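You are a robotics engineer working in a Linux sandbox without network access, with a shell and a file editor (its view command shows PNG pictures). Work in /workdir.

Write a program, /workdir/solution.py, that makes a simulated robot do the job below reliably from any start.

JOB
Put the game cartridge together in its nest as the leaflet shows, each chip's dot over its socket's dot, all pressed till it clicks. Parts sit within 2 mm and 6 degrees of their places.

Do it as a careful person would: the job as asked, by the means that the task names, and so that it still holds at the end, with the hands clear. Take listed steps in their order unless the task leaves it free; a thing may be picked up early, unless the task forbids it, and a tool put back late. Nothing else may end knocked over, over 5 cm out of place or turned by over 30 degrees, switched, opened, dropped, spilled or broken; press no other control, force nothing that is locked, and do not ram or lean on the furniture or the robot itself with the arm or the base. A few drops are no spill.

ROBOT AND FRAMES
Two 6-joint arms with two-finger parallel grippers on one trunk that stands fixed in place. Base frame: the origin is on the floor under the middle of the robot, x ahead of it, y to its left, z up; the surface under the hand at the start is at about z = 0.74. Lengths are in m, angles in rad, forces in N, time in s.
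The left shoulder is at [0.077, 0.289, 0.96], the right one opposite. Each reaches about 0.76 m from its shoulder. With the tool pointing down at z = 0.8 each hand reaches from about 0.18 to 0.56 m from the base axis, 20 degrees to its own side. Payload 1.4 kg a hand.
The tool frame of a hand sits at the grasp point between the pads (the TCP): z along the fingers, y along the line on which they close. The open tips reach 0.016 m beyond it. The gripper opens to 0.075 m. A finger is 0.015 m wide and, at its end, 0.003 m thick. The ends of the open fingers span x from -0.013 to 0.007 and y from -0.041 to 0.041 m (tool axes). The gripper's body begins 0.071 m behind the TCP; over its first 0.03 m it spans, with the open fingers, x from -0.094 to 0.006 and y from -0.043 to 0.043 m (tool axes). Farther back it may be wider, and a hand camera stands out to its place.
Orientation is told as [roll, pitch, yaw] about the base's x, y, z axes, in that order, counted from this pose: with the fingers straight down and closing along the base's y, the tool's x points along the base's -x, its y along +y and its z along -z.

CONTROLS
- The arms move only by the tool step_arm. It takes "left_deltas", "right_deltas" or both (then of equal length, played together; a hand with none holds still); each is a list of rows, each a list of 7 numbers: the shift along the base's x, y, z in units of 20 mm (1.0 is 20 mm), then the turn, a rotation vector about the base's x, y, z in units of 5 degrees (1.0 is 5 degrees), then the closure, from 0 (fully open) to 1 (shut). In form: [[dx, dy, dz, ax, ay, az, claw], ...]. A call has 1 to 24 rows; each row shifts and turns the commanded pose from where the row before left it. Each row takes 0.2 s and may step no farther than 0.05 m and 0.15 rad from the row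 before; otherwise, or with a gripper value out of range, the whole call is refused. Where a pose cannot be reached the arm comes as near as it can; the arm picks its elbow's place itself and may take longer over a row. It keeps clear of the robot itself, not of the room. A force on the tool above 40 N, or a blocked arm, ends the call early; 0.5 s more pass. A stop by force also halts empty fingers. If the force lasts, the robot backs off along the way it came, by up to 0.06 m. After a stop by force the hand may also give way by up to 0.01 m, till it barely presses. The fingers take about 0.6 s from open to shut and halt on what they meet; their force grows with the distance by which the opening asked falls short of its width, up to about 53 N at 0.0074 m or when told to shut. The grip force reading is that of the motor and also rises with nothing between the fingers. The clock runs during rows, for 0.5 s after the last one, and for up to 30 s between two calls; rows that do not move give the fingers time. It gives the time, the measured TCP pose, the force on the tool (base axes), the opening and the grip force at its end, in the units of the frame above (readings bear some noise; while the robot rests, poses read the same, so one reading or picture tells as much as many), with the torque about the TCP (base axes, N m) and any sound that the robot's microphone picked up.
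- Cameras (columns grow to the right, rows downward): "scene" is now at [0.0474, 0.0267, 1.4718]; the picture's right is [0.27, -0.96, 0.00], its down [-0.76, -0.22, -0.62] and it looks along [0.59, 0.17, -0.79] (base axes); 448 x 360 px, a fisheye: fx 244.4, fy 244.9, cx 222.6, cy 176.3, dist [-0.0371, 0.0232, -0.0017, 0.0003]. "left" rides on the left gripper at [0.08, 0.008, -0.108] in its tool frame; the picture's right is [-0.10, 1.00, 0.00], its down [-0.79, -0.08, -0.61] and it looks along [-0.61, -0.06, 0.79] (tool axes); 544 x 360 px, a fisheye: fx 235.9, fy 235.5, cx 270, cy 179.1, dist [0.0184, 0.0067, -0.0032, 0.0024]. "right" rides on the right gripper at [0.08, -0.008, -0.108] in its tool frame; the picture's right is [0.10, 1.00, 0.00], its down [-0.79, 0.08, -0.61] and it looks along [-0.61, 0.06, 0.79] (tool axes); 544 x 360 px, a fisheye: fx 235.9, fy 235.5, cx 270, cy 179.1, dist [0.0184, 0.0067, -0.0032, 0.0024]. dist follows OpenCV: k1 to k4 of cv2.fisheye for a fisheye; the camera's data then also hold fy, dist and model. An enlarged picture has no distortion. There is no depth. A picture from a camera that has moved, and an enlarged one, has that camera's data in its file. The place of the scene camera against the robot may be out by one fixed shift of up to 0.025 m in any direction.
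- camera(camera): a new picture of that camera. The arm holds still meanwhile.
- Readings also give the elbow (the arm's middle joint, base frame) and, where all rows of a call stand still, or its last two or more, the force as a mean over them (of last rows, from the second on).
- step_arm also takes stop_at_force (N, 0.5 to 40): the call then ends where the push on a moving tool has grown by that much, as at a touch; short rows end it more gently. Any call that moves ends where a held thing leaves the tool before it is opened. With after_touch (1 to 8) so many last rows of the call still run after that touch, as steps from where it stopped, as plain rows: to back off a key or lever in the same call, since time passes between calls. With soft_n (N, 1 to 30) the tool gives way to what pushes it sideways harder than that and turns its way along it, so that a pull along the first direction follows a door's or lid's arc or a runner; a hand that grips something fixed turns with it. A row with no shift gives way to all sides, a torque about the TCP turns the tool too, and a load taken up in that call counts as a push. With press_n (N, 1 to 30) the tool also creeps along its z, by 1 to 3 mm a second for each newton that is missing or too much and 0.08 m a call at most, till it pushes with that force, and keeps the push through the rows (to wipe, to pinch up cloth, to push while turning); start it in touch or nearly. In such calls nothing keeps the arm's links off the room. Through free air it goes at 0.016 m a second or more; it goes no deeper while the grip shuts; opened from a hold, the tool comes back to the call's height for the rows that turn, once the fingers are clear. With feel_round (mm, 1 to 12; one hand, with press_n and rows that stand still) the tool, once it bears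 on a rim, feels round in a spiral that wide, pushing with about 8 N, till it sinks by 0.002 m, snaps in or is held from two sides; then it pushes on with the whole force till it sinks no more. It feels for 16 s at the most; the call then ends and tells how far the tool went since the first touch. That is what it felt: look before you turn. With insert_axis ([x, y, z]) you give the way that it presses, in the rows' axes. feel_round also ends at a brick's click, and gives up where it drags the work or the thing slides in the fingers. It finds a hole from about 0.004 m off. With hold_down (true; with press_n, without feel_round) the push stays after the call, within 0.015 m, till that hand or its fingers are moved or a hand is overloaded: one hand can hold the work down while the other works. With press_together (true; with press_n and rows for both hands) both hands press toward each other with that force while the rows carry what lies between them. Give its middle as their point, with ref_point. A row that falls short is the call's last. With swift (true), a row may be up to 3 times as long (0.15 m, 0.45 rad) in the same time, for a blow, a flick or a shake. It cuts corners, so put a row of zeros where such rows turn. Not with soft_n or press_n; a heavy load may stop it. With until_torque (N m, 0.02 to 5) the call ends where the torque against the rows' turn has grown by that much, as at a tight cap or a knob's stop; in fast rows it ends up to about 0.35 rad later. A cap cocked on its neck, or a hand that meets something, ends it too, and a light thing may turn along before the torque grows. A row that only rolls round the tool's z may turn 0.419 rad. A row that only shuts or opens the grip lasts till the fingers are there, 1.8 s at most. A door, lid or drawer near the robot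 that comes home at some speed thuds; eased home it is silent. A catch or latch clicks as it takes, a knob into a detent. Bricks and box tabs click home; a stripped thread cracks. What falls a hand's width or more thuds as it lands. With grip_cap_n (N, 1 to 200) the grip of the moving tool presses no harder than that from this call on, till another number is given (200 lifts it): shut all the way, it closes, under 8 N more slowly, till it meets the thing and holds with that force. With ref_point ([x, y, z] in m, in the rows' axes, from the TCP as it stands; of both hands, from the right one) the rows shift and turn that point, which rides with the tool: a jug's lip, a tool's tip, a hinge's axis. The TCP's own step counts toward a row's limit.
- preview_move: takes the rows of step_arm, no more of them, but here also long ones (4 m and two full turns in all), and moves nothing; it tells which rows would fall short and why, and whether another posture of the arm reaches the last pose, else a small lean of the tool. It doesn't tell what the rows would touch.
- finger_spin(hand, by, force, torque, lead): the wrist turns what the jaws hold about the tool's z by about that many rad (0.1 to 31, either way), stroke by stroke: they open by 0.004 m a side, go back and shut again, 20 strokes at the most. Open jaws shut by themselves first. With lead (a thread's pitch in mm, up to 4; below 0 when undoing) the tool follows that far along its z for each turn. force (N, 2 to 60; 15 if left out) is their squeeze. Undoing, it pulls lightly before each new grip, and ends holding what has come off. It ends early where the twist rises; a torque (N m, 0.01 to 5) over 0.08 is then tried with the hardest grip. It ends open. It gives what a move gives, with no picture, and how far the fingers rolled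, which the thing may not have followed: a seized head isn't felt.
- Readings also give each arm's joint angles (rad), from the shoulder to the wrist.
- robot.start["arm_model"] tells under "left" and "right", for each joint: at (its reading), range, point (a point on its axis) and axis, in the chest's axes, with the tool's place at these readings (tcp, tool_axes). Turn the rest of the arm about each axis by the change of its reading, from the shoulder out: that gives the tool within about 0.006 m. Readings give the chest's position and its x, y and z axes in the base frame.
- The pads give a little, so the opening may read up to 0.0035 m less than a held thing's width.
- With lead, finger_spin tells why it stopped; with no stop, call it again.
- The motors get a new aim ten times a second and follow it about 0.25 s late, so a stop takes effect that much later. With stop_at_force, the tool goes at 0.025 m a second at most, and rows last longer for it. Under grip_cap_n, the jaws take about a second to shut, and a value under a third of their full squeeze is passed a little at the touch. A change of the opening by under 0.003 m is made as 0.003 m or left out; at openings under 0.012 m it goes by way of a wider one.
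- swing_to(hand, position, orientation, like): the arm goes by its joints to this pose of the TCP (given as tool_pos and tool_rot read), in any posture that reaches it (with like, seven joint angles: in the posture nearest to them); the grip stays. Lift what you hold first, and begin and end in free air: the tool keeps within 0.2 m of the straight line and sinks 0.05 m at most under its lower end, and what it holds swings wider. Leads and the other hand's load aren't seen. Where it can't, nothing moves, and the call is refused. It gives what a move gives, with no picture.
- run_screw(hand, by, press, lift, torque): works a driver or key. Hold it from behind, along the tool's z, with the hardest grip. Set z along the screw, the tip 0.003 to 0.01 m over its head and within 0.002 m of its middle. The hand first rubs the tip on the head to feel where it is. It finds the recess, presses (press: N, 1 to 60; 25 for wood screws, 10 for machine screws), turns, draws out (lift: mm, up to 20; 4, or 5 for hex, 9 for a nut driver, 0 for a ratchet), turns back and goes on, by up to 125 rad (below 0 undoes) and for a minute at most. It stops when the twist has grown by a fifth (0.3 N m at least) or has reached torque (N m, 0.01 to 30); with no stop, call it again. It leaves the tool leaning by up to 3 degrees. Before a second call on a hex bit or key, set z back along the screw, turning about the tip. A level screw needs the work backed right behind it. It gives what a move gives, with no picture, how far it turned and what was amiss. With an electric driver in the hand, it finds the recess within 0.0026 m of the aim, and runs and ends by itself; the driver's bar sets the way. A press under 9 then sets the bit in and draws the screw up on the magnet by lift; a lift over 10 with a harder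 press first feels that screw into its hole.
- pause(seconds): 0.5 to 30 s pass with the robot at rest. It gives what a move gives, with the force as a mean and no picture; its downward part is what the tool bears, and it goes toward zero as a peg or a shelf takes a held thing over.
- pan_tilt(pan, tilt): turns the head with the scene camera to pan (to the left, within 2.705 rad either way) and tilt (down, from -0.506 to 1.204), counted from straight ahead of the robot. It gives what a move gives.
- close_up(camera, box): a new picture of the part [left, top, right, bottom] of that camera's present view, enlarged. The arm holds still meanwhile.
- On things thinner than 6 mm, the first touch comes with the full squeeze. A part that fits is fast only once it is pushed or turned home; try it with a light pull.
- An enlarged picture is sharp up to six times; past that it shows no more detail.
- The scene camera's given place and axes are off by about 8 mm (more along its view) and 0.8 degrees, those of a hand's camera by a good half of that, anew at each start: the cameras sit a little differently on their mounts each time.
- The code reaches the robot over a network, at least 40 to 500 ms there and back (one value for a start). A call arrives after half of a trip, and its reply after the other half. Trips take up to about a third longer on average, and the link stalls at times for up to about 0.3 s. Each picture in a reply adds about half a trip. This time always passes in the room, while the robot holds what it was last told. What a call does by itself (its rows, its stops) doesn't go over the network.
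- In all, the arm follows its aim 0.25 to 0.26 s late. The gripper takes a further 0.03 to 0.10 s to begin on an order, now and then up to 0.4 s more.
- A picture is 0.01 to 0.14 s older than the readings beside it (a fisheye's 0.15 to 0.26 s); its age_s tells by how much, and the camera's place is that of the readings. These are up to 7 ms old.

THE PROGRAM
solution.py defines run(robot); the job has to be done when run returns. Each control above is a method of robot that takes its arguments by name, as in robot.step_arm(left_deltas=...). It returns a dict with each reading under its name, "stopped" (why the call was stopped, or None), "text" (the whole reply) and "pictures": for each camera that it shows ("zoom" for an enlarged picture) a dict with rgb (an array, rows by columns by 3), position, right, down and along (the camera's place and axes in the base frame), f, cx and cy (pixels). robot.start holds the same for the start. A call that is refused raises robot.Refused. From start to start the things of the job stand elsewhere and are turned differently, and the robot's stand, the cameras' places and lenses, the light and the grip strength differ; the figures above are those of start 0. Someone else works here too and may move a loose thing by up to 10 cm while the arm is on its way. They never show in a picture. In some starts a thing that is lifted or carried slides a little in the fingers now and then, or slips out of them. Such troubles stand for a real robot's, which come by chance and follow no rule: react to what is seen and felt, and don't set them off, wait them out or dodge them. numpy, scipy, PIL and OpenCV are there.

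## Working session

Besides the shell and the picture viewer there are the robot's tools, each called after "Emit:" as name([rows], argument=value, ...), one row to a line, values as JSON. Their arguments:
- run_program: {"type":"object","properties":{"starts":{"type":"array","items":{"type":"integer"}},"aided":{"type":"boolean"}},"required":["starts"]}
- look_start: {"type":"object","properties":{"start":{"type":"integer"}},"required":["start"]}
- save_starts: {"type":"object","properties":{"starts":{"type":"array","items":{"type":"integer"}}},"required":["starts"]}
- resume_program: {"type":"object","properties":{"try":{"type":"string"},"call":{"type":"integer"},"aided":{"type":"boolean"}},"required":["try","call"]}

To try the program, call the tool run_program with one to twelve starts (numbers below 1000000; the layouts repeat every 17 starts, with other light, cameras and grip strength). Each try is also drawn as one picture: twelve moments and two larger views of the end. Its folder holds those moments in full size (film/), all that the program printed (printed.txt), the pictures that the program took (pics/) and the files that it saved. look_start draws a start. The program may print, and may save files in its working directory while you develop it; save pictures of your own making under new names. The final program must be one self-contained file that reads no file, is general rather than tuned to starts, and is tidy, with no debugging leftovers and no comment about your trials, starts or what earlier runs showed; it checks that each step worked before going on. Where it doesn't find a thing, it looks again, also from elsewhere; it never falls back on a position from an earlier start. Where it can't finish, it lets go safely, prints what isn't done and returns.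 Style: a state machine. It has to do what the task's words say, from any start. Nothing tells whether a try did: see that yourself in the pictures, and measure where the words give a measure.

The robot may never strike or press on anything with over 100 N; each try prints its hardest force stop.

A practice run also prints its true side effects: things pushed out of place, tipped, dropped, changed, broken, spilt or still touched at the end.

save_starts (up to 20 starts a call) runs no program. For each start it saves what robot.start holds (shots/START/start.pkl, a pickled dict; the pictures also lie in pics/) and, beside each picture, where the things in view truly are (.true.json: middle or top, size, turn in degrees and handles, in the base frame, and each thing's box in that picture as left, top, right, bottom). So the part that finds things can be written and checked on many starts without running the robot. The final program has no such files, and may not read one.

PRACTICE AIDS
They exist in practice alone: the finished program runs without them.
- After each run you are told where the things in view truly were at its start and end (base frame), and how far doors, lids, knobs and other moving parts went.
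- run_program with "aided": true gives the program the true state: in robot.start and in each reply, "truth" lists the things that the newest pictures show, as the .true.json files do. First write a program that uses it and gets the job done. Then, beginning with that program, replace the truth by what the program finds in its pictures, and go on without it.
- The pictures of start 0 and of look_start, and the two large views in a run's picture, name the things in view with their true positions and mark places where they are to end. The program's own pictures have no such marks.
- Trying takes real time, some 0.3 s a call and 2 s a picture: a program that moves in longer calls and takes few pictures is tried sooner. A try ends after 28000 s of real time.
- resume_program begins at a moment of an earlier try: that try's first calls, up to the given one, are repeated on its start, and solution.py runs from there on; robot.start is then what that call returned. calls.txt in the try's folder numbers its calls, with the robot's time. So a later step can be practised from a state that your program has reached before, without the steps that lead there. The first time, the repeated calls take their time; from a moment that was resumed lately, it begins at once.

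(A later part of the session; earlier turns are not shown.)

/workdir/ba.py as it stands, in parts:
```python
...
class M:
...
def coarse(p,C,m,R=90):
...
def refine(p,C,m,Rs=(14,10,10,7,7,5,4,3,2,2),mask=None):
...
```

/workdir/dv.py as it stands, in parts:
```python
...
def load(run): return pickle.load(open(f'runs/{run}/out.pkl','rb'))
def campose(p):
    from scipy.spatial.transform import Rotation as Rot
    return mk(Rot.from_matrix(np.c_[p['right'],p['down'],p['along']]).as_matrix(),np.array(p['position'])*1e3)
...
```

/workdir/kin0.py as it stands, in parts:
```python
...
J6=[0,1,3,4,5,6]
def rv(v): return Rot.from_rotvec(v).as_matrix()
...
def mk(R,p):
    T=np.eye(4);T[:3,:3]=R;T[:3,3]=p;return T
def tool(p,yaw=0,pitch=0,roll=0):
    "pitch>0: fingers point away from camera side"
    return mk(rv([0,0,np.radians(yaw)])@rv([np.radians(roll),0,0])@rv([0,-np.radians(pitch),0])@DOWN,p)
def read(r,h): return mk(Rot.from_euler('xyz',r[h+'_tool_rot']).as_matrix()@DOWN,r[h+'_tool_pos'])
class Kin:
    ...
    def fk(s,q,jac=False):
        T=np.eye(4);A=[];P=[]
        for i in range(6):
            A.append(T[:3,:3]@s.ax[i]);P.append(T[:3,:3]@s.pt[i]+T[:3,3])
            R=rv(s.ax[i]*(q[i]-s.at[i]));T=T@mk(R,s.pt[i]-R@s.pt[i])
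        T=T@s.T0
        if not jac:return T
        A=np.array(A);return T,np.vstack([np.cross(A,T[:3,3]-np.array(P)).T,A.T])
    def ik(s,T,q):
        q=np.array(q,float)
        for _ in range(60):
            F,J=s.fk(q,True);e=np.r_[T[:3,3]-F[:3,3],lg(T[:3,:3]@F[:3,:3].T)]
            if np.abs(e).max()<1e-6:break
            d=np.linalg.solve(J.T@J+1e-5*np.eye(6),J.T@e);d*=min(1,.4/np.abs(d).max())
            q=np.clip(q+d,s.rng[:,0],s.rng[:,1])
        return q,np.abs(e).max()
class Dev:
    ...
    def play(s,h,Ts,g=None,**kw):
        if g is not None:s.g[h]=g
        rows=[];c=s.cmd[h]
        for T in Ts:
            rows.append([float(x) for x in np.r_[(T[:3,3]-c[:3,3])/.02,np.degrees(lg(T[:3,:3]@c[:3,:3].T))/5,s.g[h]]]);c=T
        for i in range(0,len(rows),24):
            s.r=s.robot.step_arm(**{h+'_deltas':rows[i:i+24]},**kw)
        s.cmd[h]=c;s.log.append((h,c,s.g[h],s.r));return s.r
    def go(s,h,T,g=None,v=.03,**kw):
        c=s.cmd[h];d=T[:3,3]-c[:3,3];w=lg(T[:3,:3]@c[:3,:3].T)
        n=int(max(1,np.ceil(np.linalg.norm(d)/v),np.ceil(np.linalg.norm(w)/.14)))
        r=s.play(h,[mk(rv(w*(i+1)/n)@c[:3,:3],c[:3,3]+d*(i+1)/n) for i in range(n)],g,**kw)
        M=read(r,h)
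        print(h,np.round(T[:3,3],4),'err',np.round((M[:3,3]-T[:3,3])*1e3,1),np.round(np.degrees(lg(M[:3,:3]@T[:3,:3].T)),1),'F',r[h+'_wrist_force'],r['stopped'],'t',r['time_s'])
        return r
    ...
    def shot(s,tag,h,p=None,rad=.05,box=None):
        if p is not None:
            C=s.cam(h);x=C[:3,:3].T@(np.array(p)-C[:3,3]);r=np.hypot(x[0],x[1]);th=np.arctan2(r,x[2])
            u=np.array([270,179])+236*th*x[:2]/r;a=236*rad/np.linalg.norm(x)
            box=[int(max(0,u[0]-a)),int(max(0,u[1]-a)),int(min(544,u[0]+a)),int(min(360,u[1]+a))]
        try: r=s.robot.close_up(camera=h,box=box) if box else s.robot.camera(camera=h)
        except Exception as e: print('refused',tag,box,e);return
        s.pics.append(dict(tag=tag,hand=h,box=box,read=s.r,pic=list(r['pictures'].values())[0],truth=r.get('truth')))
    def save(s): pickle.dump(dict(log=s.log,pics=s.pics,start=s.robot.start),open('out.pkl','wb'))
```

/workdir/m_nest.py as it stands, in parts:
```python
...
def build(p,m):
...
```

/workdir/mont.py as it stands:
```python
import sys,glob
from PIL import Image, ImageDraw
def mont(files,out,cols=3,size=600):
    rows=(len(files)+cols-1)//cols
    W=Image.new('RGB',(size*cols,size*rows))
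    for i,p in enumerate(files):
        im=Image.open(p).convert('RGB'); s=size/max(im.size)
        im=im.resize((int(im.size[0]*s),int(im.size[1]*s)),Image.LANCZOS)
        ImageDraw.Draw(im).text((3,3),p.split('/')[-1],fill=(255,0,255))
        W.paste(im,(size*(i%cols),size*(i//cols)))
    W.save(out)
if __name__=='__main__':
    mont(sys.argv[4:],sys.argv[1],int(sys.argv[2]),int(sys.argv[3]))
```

Emit:
run_program(starts=[0,10], aided=true)

```text
start 0: the program ran to its end; ended at 40 s after 39 calls; force stops 0; side effects: none; picture: runs/005_start0/film.png
truly, at the start (base frame, m): cartridge board middle [0.395, 0.15, 0.763], turned 90.0 degrees; game chip middle [0.41, -0.115, 0.762], turned -90.0 degrees; save chip middle [0.34, -0.115, 0.762], turned 90.0 degrees; lock chip middle [0.27, -0.115, 0.762], turned 0.0 degrees; coin cell middle [0.375, -0.18, 0.759], turned -90.0 degrees; tin shield middle [0.305, -0.18, 0.759], turned -90.0 degrees; cartridge front shell middle [0.231, 0.008, 0.754], turned 46.0 degrees; cartridge back shell middle [0.36, 0.01, 0.76], turned -90.0 degrees; teal job tray middle [0.325, 0.01, 0.767], turned -90.0 degrees; leaflet middle [0.58, 0.01, 0.873], turned -90.0 degrees
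truly, at the end (base frame, m): cartridge board middle [0.395, 0.15, 0.763], turned 90.0 degrees; game chip middle [0.41, -0.115, 0.762], turned -90.0 degrees; save chip middle [0.34, -0.115, 0.762], turned 90.0 degrees; lock chip middle [0.27, -0.115, 0.762], turned 0.0 degrees; coin cell middle [0.375, -0.18, 0.759], turned -90.0 degrees; tin shield middle [0.305, -0.18, 0.759], turned -90.0 degrees; cartridge front shell middle [0.231, 0.008, 0.754], turned 46.0 degrees; teal job tray middle [0.325, 0.01, 0.767], turned -90.0 degrees; cartridge back shell middle [0.36, 0.01, 0.76], turned -90.0 degrees; leaflet middle [0.58, 0.01, 0.873], turned -90.0 degrees
left [0.3  0.36 0.95] err [ 0.2 -1.2  2.4] [0.1 0.4 1.2] F [0.6, -0.2, 1.2] None t 2.4
right [ 0.26 -0.08  0.85] err [ 1.6 -2.3  7.5] [-0.4 -0.5  0.6] F [-0.2, -0.5, 0.9] None t 4.0
right [ 0.3  -0.12  0.93] err [-3.3  3.8 -7.3] [ 0.3  0.9 -0.5] F [-1.0, 0.0, -1.5] None t 16.8
right [ 0.3  -0.07  0.93] err [ 0.4 -1.4  1.1] [-1.7  1.  -1.8] F [1.0, 0.7, 1.2] None t 20.0
left [0.3  0.06 0.87] err [-4.2  1.7  1.7] [-0.3  0.5 -1. ] F [-2.7, 1.9, 0.0] None t 22.9
left [0.3  0.06 0.87] err [-0.7 -0.1  2.7] [-0.9 -0.1  2.4] F [-3.1, 3.3, -1.0] None t 26.5
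left [0.3  0.06 0.87] err [0.6 0.8 2.8] [-0.9  0.2 42.6] F [-1.6, 1.7, 0.2] None t 29.2
left [0.3  0.06 0.87] err [0.3 0.6 2.8] [-0.8  0.3 42.2] F [-2.6, 3.2, -0.6] None t 32.0
left [0.3  0.06 0.87] err [-1.6  0.4 -3.8] [ 0.6  1.2 18.1] F [2.8, -2.7, -0.5] None t 37.9

start 10: the program ran to its end; ended at 67 s after 82 calls; force stops 0; side effects: none; picture: runs/005_start10/film.png
truly, at the start (base frame, m): cartridge board middle [0.445, 0.25, 0.763], turned 90.0 degrees; game chip middle [0.46, -0.015, 0.762], turned -90.0 degrees; save chip middle [0.39, -0.015, 0.762], turned 90.0 degrees; lock chip middle [0.32, -0.015, 0.762], turned 0.0 degrees; coin cell middle [0.425, -0.08, 0.759], turned -90.0 degrees; tin shield middle [0.355, -0.08, 0.759], turned -90.0 degrees; cartridge front shell middle [0.309, 0.304, 0.754], turned -36.0 degrees; white parts box inner wall middle [0.322, -0.6, 0.741], turned to 0.0 degrees (shut 90.0, open 0.0); white parts box wall top middle [0.322, -0.625, 0.741], turned to -0.0 degrees (shut 90.0, open 0.0); teal job tray middle [0.375, 0.11, 0.767], turned -90.0 degrees; cartridge back shell middle [0.41, 0.11, 0.76], turned -90.0 degrees; white parts box front wall middle [0.322, -0.651, 0.741], turned to -0.0 degrees (shut 90.0, open 0.0); white parts box right front ear middle [0.213, -0.648, 0.741], turned to -0.0 degrees (shut 90.0, open 0.0); white parts box left front ear middle [0.431, -0.648, 0.741], turned to -0.0 degrees (shut 90.0, open 0.0); leaflet middle [0.63, 0.11, 0.873], turned -90.0 degrees; white parts box middle [0.322, -0.75, 0.741], turned -180.0 degrees
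truly, at the end (base frame, m): cartridge board middle [0.445, 0.25, 0.763], turned 90.0 degrees; game chip middle [0.46, -0.015, 0.762], turned -90.0 degrees; save chip middle [0.39, -0.015, 0.762], turned 90.0 degrees; lock chip middle [0.32, -0.015, 0.762], turned 0.0 degrees; coin cell middle [0.425, -0.08, 0.759], turned -90.0 degrees; tin shield middle [0.355, -0.08, 0.759], turned -90.0 degrees; cartridge front shell middle [0.309, 0.304, 0.754], turned -36.0 degrees; cartridge back shell middle [0.41, 0.11, 0.76], turned -90.0 degrees; teal job tray middle [0.375, 0.11, 0.767], turned -90.0 degrees; leaflet middle [0.63, 0.11, 0.873], turned -90.0 degrees; white parts box inner wall middle [0.322, -0.6, 0.741], turned to 0.0 degrees (shut 90.0, open 0.0); white parts box wall top middle [0.322, -0.625, 0.741], turned to -0.0 degrees (shut 90.0, open 0.0); white parts box front wall middle [0.322, -0.651, 0.741], turned to -0.0 degrees (shut 90.0, open 0.0); white parts box right front ear middle [0.213, -0.648, 0.741], turned to -0.0 degrees (shut 90.0, open 0.0); white parts box left front ear middle [0.431, -0.648, 0.741], turned to -0.0 degrees (shut 90.0, open 0.0); white parts box middle [0.322, -0.75, 0.741], turned -180.0 degrees
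truly, parts that move: white parts box inner wall turns from 90 (shut) to 0 (open) degrees: 0 at the start, 0 to 0 on the way, 0 at the end; white parts box wall top turns from 90 (shut) to 0 (open) degrees: -0 at the start, -0 to -0 on the way, -0 at the end; white parts box front wall turns from 90 (shut) to 0 (open) degrees: -0 at the start, -0 to -0 on the way, -0 at the end; white parts box right front ear turns from 90 (shut) to 0 (open) degrees: -0 at the start, -0 to -0 on the way, -0 at the end; white parts box left front ear turns from 90 (shut) to 0 (open) degrees: -0 at the start, -0 to -0 on the way, -0 at the end
, -0.8]
6 [13 19 11 31 23 25] [ -7 -13  -5 -19 -11 -13] [-1.6, 0.5, -1.1]
3 [10 19  6 29 20 18] [ -7 -16  -3 -23 -14 -12] [-0.2, -0.7, -1.5]
0 [ 6 19  4 24  9  9] [ -6 -19  -4 -24  -9  -9] [-1.9, -0.9, -1.6]
-3 [ 1 18  4  5  4  3] [ -4 -21  -7 -11 -10  -9] [0.7, -1.0, -0.6]
-6 [ 1 18  4  1  2  1] [ -7 -24 -10 -13 -14 -13] [1.0, -0.5, -1.7]
-9 [-2 18  1  1 -5 -6] [ -7 -27 -10 -19 -13 -12] [-0.7, -0.7, -2.0]
-12 [ -8  16  -1  -4 -12 -13] [ -4 -28 -11 -20 -12 -11] [-0.1, -2.2, -1.6]
-15 [ -8  12  -3 -16 -17 -15] [ -7 -27 -12 -14 -13 -15] [-0.5, -0.2, -1.6]
-18 [-11  11  -4 -20 -26 -22] [ -7 -29 -14 -16 -10 -14] [-0.7, -0.2, -1.7]
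-21 [-13   5  -4 -28 -31 -27] [ -8 -26 -17 -14 -11 -15] [-0.2, -0.1, -2.1]
-24 [-16  -1 -10 -35 -36 -36] [ -8 -23 -14 -13 -12 -12] [-0.3, -0.3, -1.5]
-27 [-22  -1 -11 -42 -43 -41] [ -5 -26 -16 -12 -11 -13] [1.1, -0.6, -1.3]
-30 [-25  -1 -20 -42 -50 -46] [ -5 -29 -10 -18 -10 -14] [-0.4, -0.1, -1.9]
-28 [-25  -3 -20 -46 -48 -48] [ -3 -25  -8 -10  -8  -8] [-0.8, 0.0, -1.8]
-26 [-25  -3 -20 -46 -48 -46] [ -1 -23  -6  -6  -4  -6] [2.5, -0.7, -0.4]
-24 [-25  -3 -20 -46 -48 -46] [  1 -21  -4  -2   0  -2] [1.9, -1.3, -0.1]
-22 [-23  -3 -20 -46 -46 -46] [  1 -19  -2   2   2   2] [0.7, -1.4, -1.3]
-20 [-22  -3 -20 -46 -46 -46] [  2 -17   0   6   6   6] [1.5, -1.5, -1.0]
-18 [-20  -5 -20 -46 -43 -46] [  2 -13   2  10   7  10] [2.1, -0.5, -0.8]
-16 [-20  -5 -20 -46 -41 -46] [  4 -11   4  14   9  14] [1.4, 0.4, -0.2]
-14 [-20  -5 -18 -41 -41 -39] [ 6 -9  4 13 13 11] [2.7, -1.1, -0.1]
-12 [-20  -5 -18 -37 -34 -38] [ 8 -7  6 13 10 14] [2.5, -1.2, 0.1]
-10 [-18  -5 -18 -27 -33 -34] [ 8 -5  8  7 13 14] [1.7, -0.9, 0.0]
-8 [-16  -5 -18 -20 -27 -31] [ 8 -3 10  4 11 15] [0.7, 0.8, 0.4]
-6 [-16  -3 -18 -20 -26 -27] [10 -3 12  8 14 15] [1.3, -0.4, 0.5]
-4 [-13  -5  -6 -20 -22 -20] [ 9  1  2 12 14 12] [1.4, 0.0, 0.3]
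-2 [-11  -5  -6 -16 -17 -17] [ 9  3  4 12 13 13] [1.8, 0.1, 0.6]
0 [ -8  -5  -4 -13  -6 -11] [ 8  5  4 13  6 11] [0.6, -0.4, 1.1]
2 [-8 -5 -4 -6 -6 -8] [10  7  6 10 10 12] [0.3, 1.4, 0.5]
4 [-2 -5 -4  0  1 -1] [6 9 8 8 7 9] [0.6, 0.1, 0.3]
6 [-2 -5  3  0  1  3] [ 8 11  3 12 11  9] [2.0, 0.2, 0.8]
8 [ 3 -3  4  5  6  8] [ 5 11  4 11 10  8] [0.2, 0.6, 1.4]
10 [ 3 -3  4  5 11 13] [ 7 13  6 15  9  7] [0.7, 0.0, 0.6]
12 [ 5 -3  6 12 13 16] [ 7 15  6 12 11  8] [0.4, 0.6, 0.9]
14 [ 5 -3  6 19 15 18] [ 9 17  8  9 13 10] [0.9, 0.6, 1.4]
16 [ 6 -3  6 20 18 20] [10 19 10 12 14 12] [0.1, 0.3, 0.9]
18 [10 -3  8 24 29 27] [ 8 21 10 12  7  9] [0.3, 0.0, 1.9]
```

```bash
cd /workdir; head -18 runs/005_start10/printed.txt; python3 -c "
from dv import *
o=load('005_start0')
for x in o['log'][-8:]: print([l for l in x[3]['text'].split('\n') if ':' not in l[:24] or 'reach' in l or 'clear' in l])
"; python3 mont.py v/a.png 5 390 $(ls runs/005_start0/pics/*zoom.png)
```

```text
right [ 0.3  -0.36  0.95] err [-2.  -3.4 -1.1] [-0.   1.2  1.1] F [3.5, -1.5, 1.4] None t 1.0
left [0.41 0.11 0.86] err [-6.1  5.7  2.9] [1.1 1.1 1.6] F [-3.7, 2.7, -0.7] None t 3.4
[ 0.50457453  0.56040177  1.57004361  0.83986513  1.53741441 -0.19084117] 1.9259776717905908e-08
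0 [ -2 -10   1  24  13  16] [  2  10  -1 -24 -13 -16] [-3.6, 2.8, 0.0]
3 [ -2 -10   1  22  13  15] [  5  13   2 -16  -7  -9] [-2.4, 1.6, -0.4]
6 [ -2 -10   1  22  13  16] [  8  16   5 -10  -1  -4] [-0.1, 1.0, 0.4]
9 [ -1 -10   1  22  15  16] [10 19  8 -4  3  2] [-1.3, 1.0, 0.6]
12 [ 3 -5  1 22 16 16] [ 9 17 11  2  8  8] [-0.7, 1.3, -0.3]
15 [ 6 -1  3 24 18 23] [ 9 16 12  6 12  7] [0.5, 0.2, 0.7]
18 [10 -1  4 27 27 29] [ 8 19 14  9  9  7] [0.7, 0.3, 1.3]
21 [13  5  4 36 34 34] [ 8 16 17  6  8  8] [-0.2, 1.4, 2.2]
24 [15 11  6 47 37 39] [ 9 13 18  1 11  9] [0.0, 0.9, 0.6]
27 [19 12 10 48 46 46] [ 8 15 17  6  8  8] [-0.5, 1.5, 1.1]
30 [22 19 13 59 50 48] [ 8 11 17  1 10 12] [0.6, 0.2, 1.0]
27 [24 19 15 59 51 51] [ 3  8 12 -5  3  3] [-0.8, 0.3, 0.8]
24 [22 19 15 59 50 51] [  2   5   9 -11  -2  -3] [-1.3, 0.2, 0.5]
21 [19 19 13 59 48 50] [  2   2   8 -17  -6  -8] [-0.2, 0.2, 0.9]
18 [19 19 13 54 44 50] [ -1  -1   5 -18  -8 -14] [-0.6, 0.6, 0.4]
["left joints allow a turn about the tool's z of: [0.0, -2.094]"]
["left joints allow a turn about the tool's z of: [0.0, -2.094]"]
['left hand out of reach, approached as far as the arm can: row 1 (row 1: the arm would meet the other arm; short by 0.0 m and 0.07 rad)', "left joints allow a turn about the tool's z of: [0.0, -2.094]"]
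["left joints allow a turn about the tool's z of: [0.0, -2.094]"]
["left joints allow a turn about the tool's z of: [0.0, -2.094]"]
["left joints allow a turn about the tool's z of: [0.0, -2.094]"]
['left hand out of reach, approached as far as the arm can: row 17 (row 17: joint 6 at its end (1 is at the shoulder); short by 0.001 m and 0.105 rad)', "left joints allow a turn about the tool's z of: [2.094, 0.0]"]
["left joints allow a turn about the tool's z of: [2.094, 0.0]"]
```

View /workdir/v/a.png

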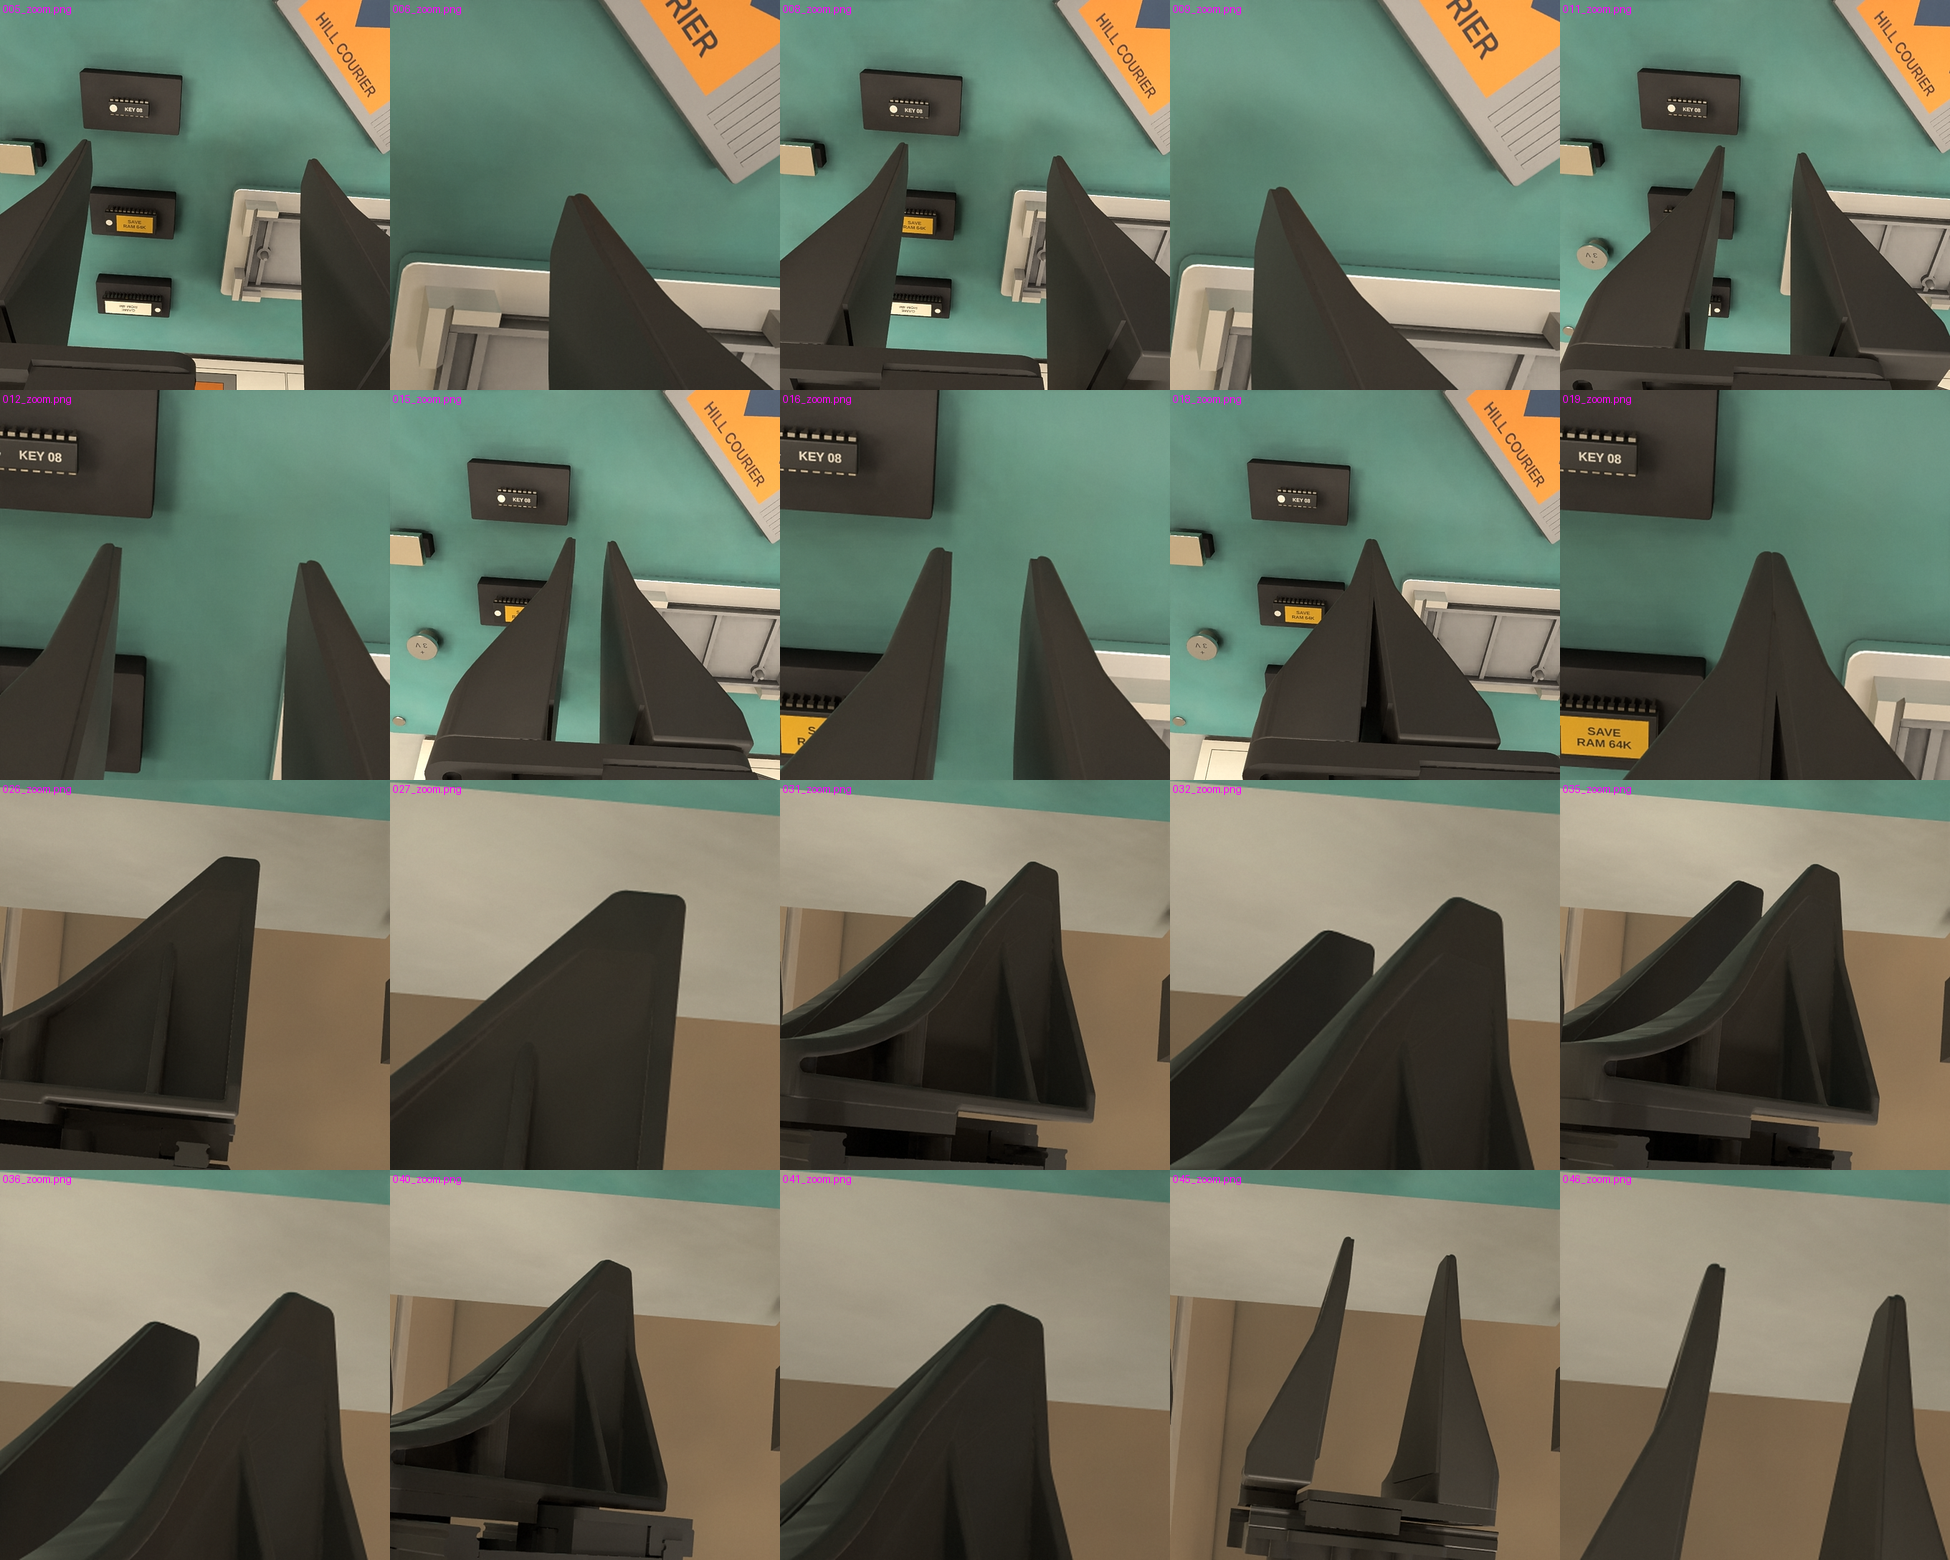

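```bash
cd /workdir; cat > an1.py <<'E'
from ba import *
from kin0 import *
import m_nest
np.set_printoptions(precision=1,suppress=True,linewidth=220)
par=pickle.load(open('nest.pkl','rb'))[0]
for k in 't zr zb pz gz fz gzc'.split(): par[k]-=.25
m=m_nest.build(par,M())
o=load('005_start10');h='left';k=Kin(o['start'],h);W=mk(np.eye(3),[410,110,748])
C=None
for v in o['pics']:
    p=v['pic'];C0=np.linalg.inv(W)@campose(p)
    C=coarse(p,C0,m,70);C,q=refine(p,C,m)
    Tr=read(v['read'],h);Tm=Tr.copy();Tm[:3,3]*=1e3
    X=np.linalg.inv(Tm)@campose(p)
    Tt=W@C@np.linalg.inv(X);Tt[:3,3]/=1e3
    qr=np.array(v['read'][h+'_joint angles'])[J6];qt,_=k.ik(Tt,qr);qp,_=k.ik(Tr,qr)
    if v is o['pics'][0]:q0=qr;t0=qt
    print(v['tag'].ljust(6),round(q,2),(qr-q0)*1e3,(qt-t0)*1e3,(qt-qp)*1e3,(Tt-Tr)[:3,3]*1e3,X[:3,3])
Q=np.array([np.array(x[3]['left_joint angles'])[J6] for x in o['log'][2:]])
for j in range(6):print(np.unique(Q[:,j])*1e3)
E
python3 an1.py
```

```text
fr0    0.95 [0. 0. 0. 0. 0. 0.] [0. 0. 0. 0. 0. 0.] [ 13.9 -24.9  18.5 -10.   23.1 -33.4] [-0.8  0.3  5. ] [  80.3    7.7 -108.2]
fr6    0.96 [ 0.  0.  0. -2.  0.  0.] [ 0.   1.5 -2.3  0.3 -0.7 -0.5] [ 13.8 -24.9  18.1 -10.1  22.4 -34. ] [-0.7  0.1  5.1] [  80.4    7.5 -108.2]
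fr12   0.96 [ 5.  5.  0. -2.  3.  0.] [ 6.2  5.1 -0.4 -1.2 -0.3 -0. ] [ 12.9 -26.2  19.3 -11.4  19.5 -35.4] [-0.6  0.   5.3] [  80.3    7.8 -108.1]
fr18   0.96 [12.  9.  3.  3. 14. 13.] [12.3  9.6  0.2  4.1  9.4 10.6] [ 12.8 -25.1  17.1 -10.4  17.6 -35.6] [-0.4 -0.4  5.4] [  80.6    7.4 -108.1]
fr24   0.95 [17. 21.  5. 23. 24. 23.] [17.8 23.6  2.  22.3 20.2 22.3] [ 13.  -24.3  17.2 -11.3  17.5 -35.5] [-0.3 -0.5  5. ] [  80.5    7.6 -108.3]
fr30   0.97 [24. 29. 12. 35. 37. 32.] [25.1 30.  10.1 35.2 30.8 29.3] [ 12.4 -23.6  16.8 -10.9  16.1 -37.9] [-0.2 -0.3  4.8] [  80.1    7.4 -108.2]
fr24   0.96 [24. 29. 14. 35. 37. 35.] [26.7 30.5 11.  35.8 32.9 35.2] [ 15.2 -23.8  17.4 -10.6  19.9 -33.8] [-0.7 -0.7  4.8] [  80.1    7.5 -108.1]
fr18   0.96 [21. 29. 12. 30. 31. 34.] [26.6 32.1  8.1 33.3 29.5 33.7] [ 19.2 -23.8  16.8  -9.4  21.4 -33.2] [-1.4 -1.8  5. ] [  80.5    7.5 -107.9]
fr12   0.96 [19. 29. 12. 16. 21. 20.] [26.3 31.1  9.3 19.  20.8 21.7] [ 19.8 -23.9  18.2  -9.7  22.1 -32.7] [-1.8 -1.8  4.7] [  80.4    7.7 -107.9]
fr6    0.96 [15. 29. 10.  7. 10.  9.] [21.5 32.1  8.7  8.7  8.8  7.5] [ 19.6 -23.5  18.   -9.5  22.4 -33.5] [-1.8 -1.7  4.6] [  80.4    7.4 -108.3]
fr0    0.96 [ 8. 29.  3.  0. -4. -7.] [15.  29.9  3.6  0.3 -3.6 -6. ] [ 19.6 -23.6  19.2 -10.3  23.5 -33.9] [-1.9 -1.5  4.4] [  80.3    7.8 -108.3]
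fr-6   0.96 [  3.  28.   3. -23. -11. -15.] [  9.6  30.    3.3 -22.2  -9.7 -17.6] [ 19.  -24.3  20.8 -10.8  23.5 -34.5] [-2.1 -1.2  4.4] [  80.1    7.3 -108.5]
fr-12  0.95 [ -6.  26.  -2. -28. -25. -29.] [  0.6  28.7  -0.9 -27.3 -23.3 -31. ] [ 18.9 -23.5  20.  -10.   24.5 -34.5] [-2.1 -1.1  4.2] [  80.1    7.1 -108.2]
fr-18  0.95 [ -9.  21.  -5. -44. -39. -38.] [ -2.1  21.8  -3.  -42.9 -34.8 -38.8] [ 19.5 -24.8  22.5 -11.8  24.7 -34.9] [-2.4 -1.2  4.1] [  80.2    7.9 -108.3]
fr-24  0.94 [-14.   9. -11. -59. -49. -52.] [ -6.6   8.6  -5.7 -62.9 -44.1 -50.7] [ 20.3 -26.8  25.7 -13.7  26.7 -32.5] [-2.9 -1.3  4.2] [  80.2    7.9 -108.5]
fr-30  0.93 [-23.   9. -21. -66. -63. -62.] [-15.5   6.9 -12.9 -70.  -58.2 -63.1] [ 19.7 -27.3  26.5 -13.9  26.4 -34.8] [-3.  -1.   4.2] [  80.2    7.8 -108.4]
fr-24  0.94 [-23.   7. -21. -70. -61. -62.] [-16.4   4.3 -15.6 -71.4 -58.6 -66.1] [ 18.5 -27.8  25.8 -14.2  24.7 -36.4] [-2.5 -1.   4.6] [  80.2    7.5 -108. ]
fr-18  0.94 [-18.   5. -21. -70. -56. -62.] [-16.2   4.7 -16.4 -71.4 -55.1 -65.2] [ 14.1 -27.8  26.2 -15.6  22.4 -37.1] [-1.6  0.2  4.5] [  80.4    7.6 -108.2]
fr-12  0.92 [-18.   5. -19. -61. -47. -54.] [-16.5   3.8 -15.1 -63.8 -49.2 -57.3] [ 13.6 -27.5  24.5 -14.8  22.2 -36.6] [-1.3  0.3  4.8] [  80.3    7.4 -108.3]
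fr-6   0.93 [-14.   7. -19. -44. -39. -43.] [-13.3   3.2 -15.8 -45.6 -39.1 -46. ] [ 13.4 -27.3  22.2 -12.7  21.4 -36.6] [-1.1  0.2  5.2] [  80.3    7.7 -107.9]
fr0    0.94 [ -6.   5.  -5. -37. -19. -27.] [ -4.9   6.2  -5.4 -38.8 -22.7 -31.2] [ 13.2 -25.1  20.5 -12.7  20.1 -36.2] [-0.8 -0.   4.8] [  80.4    7.5 -108.5]
fr6    0.94 [  0.   5.   2. -24. -12. -13.] [  0.5   6.1   1.6 -23.5 -15.7 -16.4] [ 13.  -25.2  18.8 -10.8  19.8 -36. ] [-0.7  0.   5.1] [  80.3    7.5 -108.1]
fr12   0.96 [  7.   7.   5. -12.   0.   0.] [  6.7   7.2   2.6 -10.7  -4.   -2. ] [ 13.  -24.9  17.9 -10.3  19.  -35.9] [-0.6 -0.1  5.2] [  80.4    7.5 -108.1]
fr18   0.95 [12.  7.  7.  0. 16. 11.] [12.   7.6  1.1  0.3  9.   9.2] [ 13.3 -24.7  14.3 -10.9  17.8 -35.3] [ 0.3 -1.   5.9] [  81.     7.4 -107.9]
[480. 482. 483. 485. 487. 489. 492. 494. 497. 501. 503. 504. 506. 508. 510. 511. 515. 518. 520. 522. 524. 527. 529.]
[550. 555. 557. 559. 565. 571. 572. 576. 578. 579.]
[1550. 1552. 1559. 1560. 1564. 1566. 1567. 1569. 1571. 1573. 1574. 1576. 1578. 1580. 1581. 1583. 1585.]
[794. 798. 799. 803. 805. 812. 813. 820. 824. 827. 834. 836. 840. 841. 845. 852. 859. 860. 862. 864. 867. 869. 871. 876. 880. 887. 888. 894. 899.]
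[1487. 1489. 1491. 1494. 1496. 1501. 1503. 1504. 1506. 1510. 1511. 1515. 1520. 1525. 1531. 1532. 1538. 1539. 1541. 1543. 1546. 1548. 1550. 1552. 1553. 1555. 1557. 1560. 1564. 1566. 1571. 1574. 1580. 1581. 1583. 1585.
 1587. 1588.]
[-239. -237. -232. -230. -229. -227. -225. -222. -218. -213. -211. -208. -206. -204. -202. -199. -197. -192. -190. -188. -183. -182. -178. -176. -175. -173. -171. -168. -166. -164. -162. -161. -157. -155. -152. -150.
 -145. -143. -141. -140.]
```

```bash
cd /workdir; cat > an2.py <<'E'
import numpy as np
from kin0 import tool,rv
def ik(h,T):
    s=1 if h=='left' else -1
    R=T[:3,:3];p=T[:3,3]*1e3;z=R[:,2]
    w=p-44*R[:,0]-166.3*z-np.array([60,300*s,959.9])
    az=np.arctan2(w[1],w[0]);Rl=rv([0,0,-az])@R;zl=Rl[:,2]
    q5=np.arcsin(zl[1]);th=np.arctan2(-zl[0],-zl[2])   # rotation about y
    r=np.hypot(w[0],w[1])-20+74*np.sin(th);hh=w[2]+74*np.cos(th)
    d=np.hypot(r,hh);L1,L2=264,np.hypot(245,60)
    c=(d*d-L1*L1-L2*L2)/(2*L1*L2)
    if c>1:return None
    e=np.arccos(c);q2=np.arctan2(r,hh)-np.arctan2(L2*np.sin(e),L1+L2*np.cos(e));q3=e+np.arctan2(60,245)
    q4=np.pi/2-(th-q2-(q3-np.pi/2))
    q4=np.pi/2+th-q2-(q3-np.pi/2)
    Y=(rv([0,th,0])@rv([q5,0,0])).T@Rl;q6=np.arctan2(-Y[0,1],Y[1,1])
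    return np.array([-s*az,q2,q3,q4,np.pi/2+s*q5,s*q6])
lo=np.array([-2.58,-1.535,.5,-1.536,.035,-2.06]);hi=np.array([3.02,2.06,3.05,1.536,3.1,2.06])
def ok(h,T):
    q=ik(h,T);return q is not None and (q>lo+.08).all() and (q<hi-.08).all()
if __name__=='__main__':
    print(ik('left',tool([.3116,.1148,.9661])),ik('right',tool([.397,-.0069,.8207],1.2,-13)),ik('left',tool([.41,.11,.86],-40,10)))
    for N in [(.36,.01),(.36,.11),(.36,-.04),(.41,.11),(.46,.11),(.46,-.04),(.46,.06),(.51,-.09),(.51,.01),(.51,.06)]:
        print('NEST',N)
        for nm,d in[('board',(35,140)),('nest',(0,0)),('game',(50,-125)),('save',(-20,-125)),('lock',(-90,-125)),('coin',(15,-190)),('shld',(-55,-190))]:
            s=''
            for h in('left','right'):
                for yaw in(-180,-90,0,90):
                    f=[p for p in range(-40,51,5) if all(ok(h,tool([N[0]+d[0]/1e3,N[1]+d[1]/1e3,z],yaw,p)) for z in(.778,.81))]
                    s+=(f'{h[0]}{yaw}:{f[0]}..{f[-1]}' if f else '').ljust(16)
            print('  ',nm.ljust(6),s)
E
python3 an2.py
```

```text
[0.55969327 0.29461761 1.54063493 1.30634011 1.57079633 0.55969327] [0.61504989 1.2774509  0.49669982 1.55646674 1.44454074 0.58212179] [ 0.50433253  0.56037528  1.56994827  0.83993934  1.53734748 -0.19092649]
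NEST (0.36, 0.01)
   board                  l-90:-40..50    l0:-20..50      l90:-40..10                                     r0:30..50       r90:25..50      
   nest                   l-90:-20..50    l0:-15..50                                                      r0:-15..50      r90:-15..50     
   game                   l-90:20..50     l0:20..50                                       r-90:-40..0     r0:-15..50      r90:-30..50     
   save                   l-90:5..50      l0:5..50                                        r-90:-40..-10   r0:-30..50      r90:-40..50     
   lock   l-180:-40..0    l-90:0..50      l0:-15..50                                      r-90:-40..-25   r0:-40..50      r90:-40..50     
   coin                   l-90:30..50     l0:35..50                                       r-90:-40..15    r0:-25..50      r90:-40..50     
   shld   l-180:-40..0    l-90:20..50     l0:25..50                                       r-90:-40..5     r0:-40..50      r90:-40..50     
NEST (0.36, 0.11)
   board                  l-90:-40..50    l0:-25..50      l90:-40..35                                                     r90:45..50      
   nest                   l-90:-40..50    l0:-25..50      l90:-40..-10                                    r0:10..50       r90:10..50      
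   game                   l-90:-5..50     l0:-5..50                                                       r0:-10..50      r90:-10..50     
   save                   l-90:-15..50    l0:-20..50                                                      r0:-20..50      r90:-20..50     
   lock   l-180:-40..-15  l-90:-20..50    l0:-30..50                      r-180:-40..-20                  r0:-35..50      r90:-25..50     
   coin                   l-90:5..50      l0:5..50                                        r-90:-40..-20   r0:-20..50      r90:-30..50     
   shld   l-180:-40..-20  l-90:-5..50     l0:-15..50                                      r-90:-40..-40   r0:-35..50      r90:-35..50     
NEST (0.36, -0.04)
   board                  l-90:-30..50    l0:-20..50      l90:-40..-5                                     r0:15..50       r90:15..50      
   nest                   l-90:-10..50    l0:-10..50                                                      r0:-20..50      r90:-25..50     
   game                   l-90:30..50     l0:40..50                                       r-90:-40..15    r0:-20..50      r90:-40..50     
   save   l-180:-40..-15  l-90:20..50     l0:25..50                                       r-90:-40..5     r0:-30..50      r90:-40..50     
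   lock   l-180:-40..10   l-90:10..50     l0:5..50                                        r-90:-40..0     r0:-40..50      r90:-40..50     
   coin                   l-90:40..50                                                     r-90:-40..30    r0:-30..50      r90:-40..50     
   shld                   l-90:30..50                                                     r-90:-40..20    r0:-40..40      r90:-40..50     
NEST (0.41, 0.11)
   board                  l-90:-40..50    l0:-15..50      l90:-40..40                                                                     
   nest                   l-90:-30..50    l0:-15..50      l90:-40..0                                      r0:20..50       r90:20..50      
   game                   l-90:10..50     l0:10..50                                                       r0:5..50        r90:0..50       
   save                   l-90:-10..50    l0:-10..50                                                      r0:-10..50      r90:-15..50     
   lock                   l-90:-20..50    l0:-20..50                                                      r0:-25..50      r90:-25..50     
   coin                   l-90:15..50     l0:15..50                                       r-90:-40..-10   r0:-10..50      r90:-20..50     
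   shld                   l-90:0..50      l0:0..50                                        r-90:-40..-25   r0:-25..50      r90:-30..50     
NEST (0.46, 0.11)
   board                  l-90:-40..50    l0:-5..50       l90:-40..40                                                                     
   nest                   l-90:-20..50    l0:-5..50       l90:-40..5                                      r0:30..50       r90:30..50      
   game                   l-90:25..50     l0:20..50                                       r-90:-40..-25   r0:15..50       r90:20..50      
   save                   l-90:5..50      l0:5..50                                                        r0:0..50        r90:-5..50      
   lock                   l-90:-10..50    l0:-10..50                                                      r0:-15..50      r90:-20..50     
   coin                   l-90:30..50     l0:25..50                                       r-90:-40..0     r0:0..50        r90:-10..50     
   shld                   l-90:10..50     l0:10..50                                       r-90:-40..-15   r0:-15..50      r90:-25..50     
NEST (0.46, -0.04)
   board                  l-90:-10..50    l0:0..50        l90:-40..10                                     r0:35..50       r90:40..50      
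   nest                   l-90:15..50     l0:15..50                                       r-90:-40..-20   r0:0..50        r90:-5..50      
   game                                                                                   r-90:-40..25    r0:0..50        r90:-20..50     
   save                   l-90:35..50     l0:45..50                                       r-90:-40..20    r0:-15..50      r90:-40..50     
   lock                   l-90:25..50     l0:30..50                                       r-90:-40..10    r0:-25..50      r90:-40..50     
   coin                                                                                   r-90:-40..35    r0:-10..50      r90:-40..50     
   shld                   l-90:45..50                                                     r-90:-40..30    r0:-25..50      r90:-40..50     
NEST (0.46, 0.06)
   board                  l-90:-35..50    l0:-5..50       l90:-40..30                                                                     
   nest                   l-90:-10..50    l0:0..50        l90:-40..-10                                    r0:20..50       r90:20..50      
   game                   l-90:35..50     l0:30..50                                       r-90:-40..0     r0:10..50       r90:5..50       
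   save                   l-90:15..50     l0:15..50                                       r-90:-40..-15   r0:-10..50      r90:-15..50     
   lock                   l-90:0..50      l0:0..50                                        r-90:-40..-30   r0:-20..50      r90:-25..50     
   coin                   l-90:40..50     l0:40..50                                       r-90:-40..15    r0:-5..50       r90:-25..50     
   shld                   l-90:20..50     l0:25..50                                       r-90:-40..5     r0:-20..50      r90:-35..50     
NEST (0.51, -0.09)
   board                  l-90:25..50     l0:20..50       l90:-40..-5                                     r0:35..50       r90:45..50      
   nest                   l-90:40..50     l0:35..50                                       r-90:-40..5     r0:5..50        r90:0..50       
   game                                                                                   r-90:-40..20    r0:10..50       r90:0..50       
   save                                                                                   r-90:-40..35    r0:-5..50       r90:-40..50     
   lock                   l-90:45..50                                                     r-90:-40..30    r0:-20..50      r90:-40..50     
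   coin                                                                                   r-90:-40..50    r0:0..50        r90:-40..50     
   shld                                                                                   r-90:-40..45    r0:-15..50      r90:-40..50     
NEST (0.51, 0.01)
   board                  l-90:5..50      l0:10..50       l90:-40..15                                                                     
   nest                   l-90:20..50     l0:15..50       l90:-40..-30                                    r0:20..50       r90:25..50      
   game                                                                                   r-90:-40..0     r0:15..50       r90:20..50      
   save                   l-90:40..50     l0:40..50                                       r-90:-40..10    r0:0..50        r90:-15..50     
   lock                   l-90:20..50     l0:25..50                                       r-90:-40..0     r0:-15..50      r90:-30..50     
   coin                                                                                   r-90:-40..30    r0:5..50        r90:-15..50     
   shld                   l-90:45..50     l0:50..50                                       r-90:-40..25    r0:-10..50      r90:-40..50     
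NEST (0.51, 0.06)
   board                  l-90:-10..50    l0:5..50        l90:-40..25                                                                     
   nest                   l-90:10..50     l0:10..50       l90:-40..-5                                     r0:30..50       r90:35..50      
   game                                   l0:40..50                                       r-90:-40..-10   r0:20..50       r90:30..50      
   save                   l-90:30..50     l0:25..50                                       r-90:-40..-5    r0:5..50        r90:0..50       
   lock                   l-90:10..50     l0:10..50                                       r-90:-40..-15   r0:-10..50      r90:-20..50     
   coin                                   l0:50..50                                       r-90:-40..20    r0:5..50        r90:-5..50      
   shld                   l-90:35..50     l0:35..50                                       r-90:-40..10    r0:-10..50      r90:-25..50     
```

```bash
cd /workdir; cat kin0.py > solution.py; cat >> solution.py <<'E'
def run(robot):
    D=Dev(robot)
    T={t['name']:np.array(t['centre']) for t in robot.start['truth']}
    N=T['save chip']+[.02,.125,-.002]
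    def rest(h,n=3,g=None): D.play(h,[D.cmd[h]]*n,g)
    D.go('right',tool([.3,-.4,.95]))
    h='left';k=D.kin[h]
    D.go(h,tool([N[0],N[1],.83],-40,0));rest(h)
    q0,e=k.ik(D.cmd[h],D.q(h))
    mode={.11:0,.06:1,.01:2}[round(N[1],2)]
    def show(a,q):
        print(a,np.round((D.q(h)-q0)*1e3).astype(int),np.round((q-D.q(h))*1e3).astype(int),D.r[h+'_wrist_force'])
        D.shot(f'{a}',h,box=[170,20,370,220])
    sg=np.array([1,1,1,1,1,1])
    if mode==0:   # re-approach
        for a in list(range(20))+[19]*4:
            q=q0+a*1e-3
            D.play(h,[k.fk(q-sg*x) for x in(.04,.08,.08,.06,.04,.02,0,0,0)]);show(a,q)
    if mode==1:   # creep
        D.play(h,[k.fk(q0-sg*x) for x in(.04,.08,.08,.06,.04,.02,0,0,0)])
        for a in range(30):
            q=q0+a*1e-3;D.play(h,[k.fk(q)]*2);show(a,q)
    if mode==2:   # dither
        amp=np.array([10,24,15,16,14,14])*1e-3
        for a in list(range(20))+[19]*4:
            q=q0+a*1e-3
            D.play(h,[k.fk(q+amp*(-1)**i*x) for i,x in enumerate(np.linspace(2.2,.6,17))]+[k.fk(q)]*2);show(a,q)
        r=robot.preview_move(left_deltas=[[0,0,0,0,0,0,0]]);print(r['text'])
        r=robot.preview_move(left_deltas=[[20,0,0,0,0,0,0]]);print(r['text'])
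        r=robot.swing_to(hand='left',position=[.3,.2,.9],orientation=[0,0,.5]);print(r['text'])
        D.cmd[h]=tool([.3,.2,.9],np.degrees(.5));rest(h);print(D.r['text'][:200])
    D.save()
E
```

```text
(no output)
```

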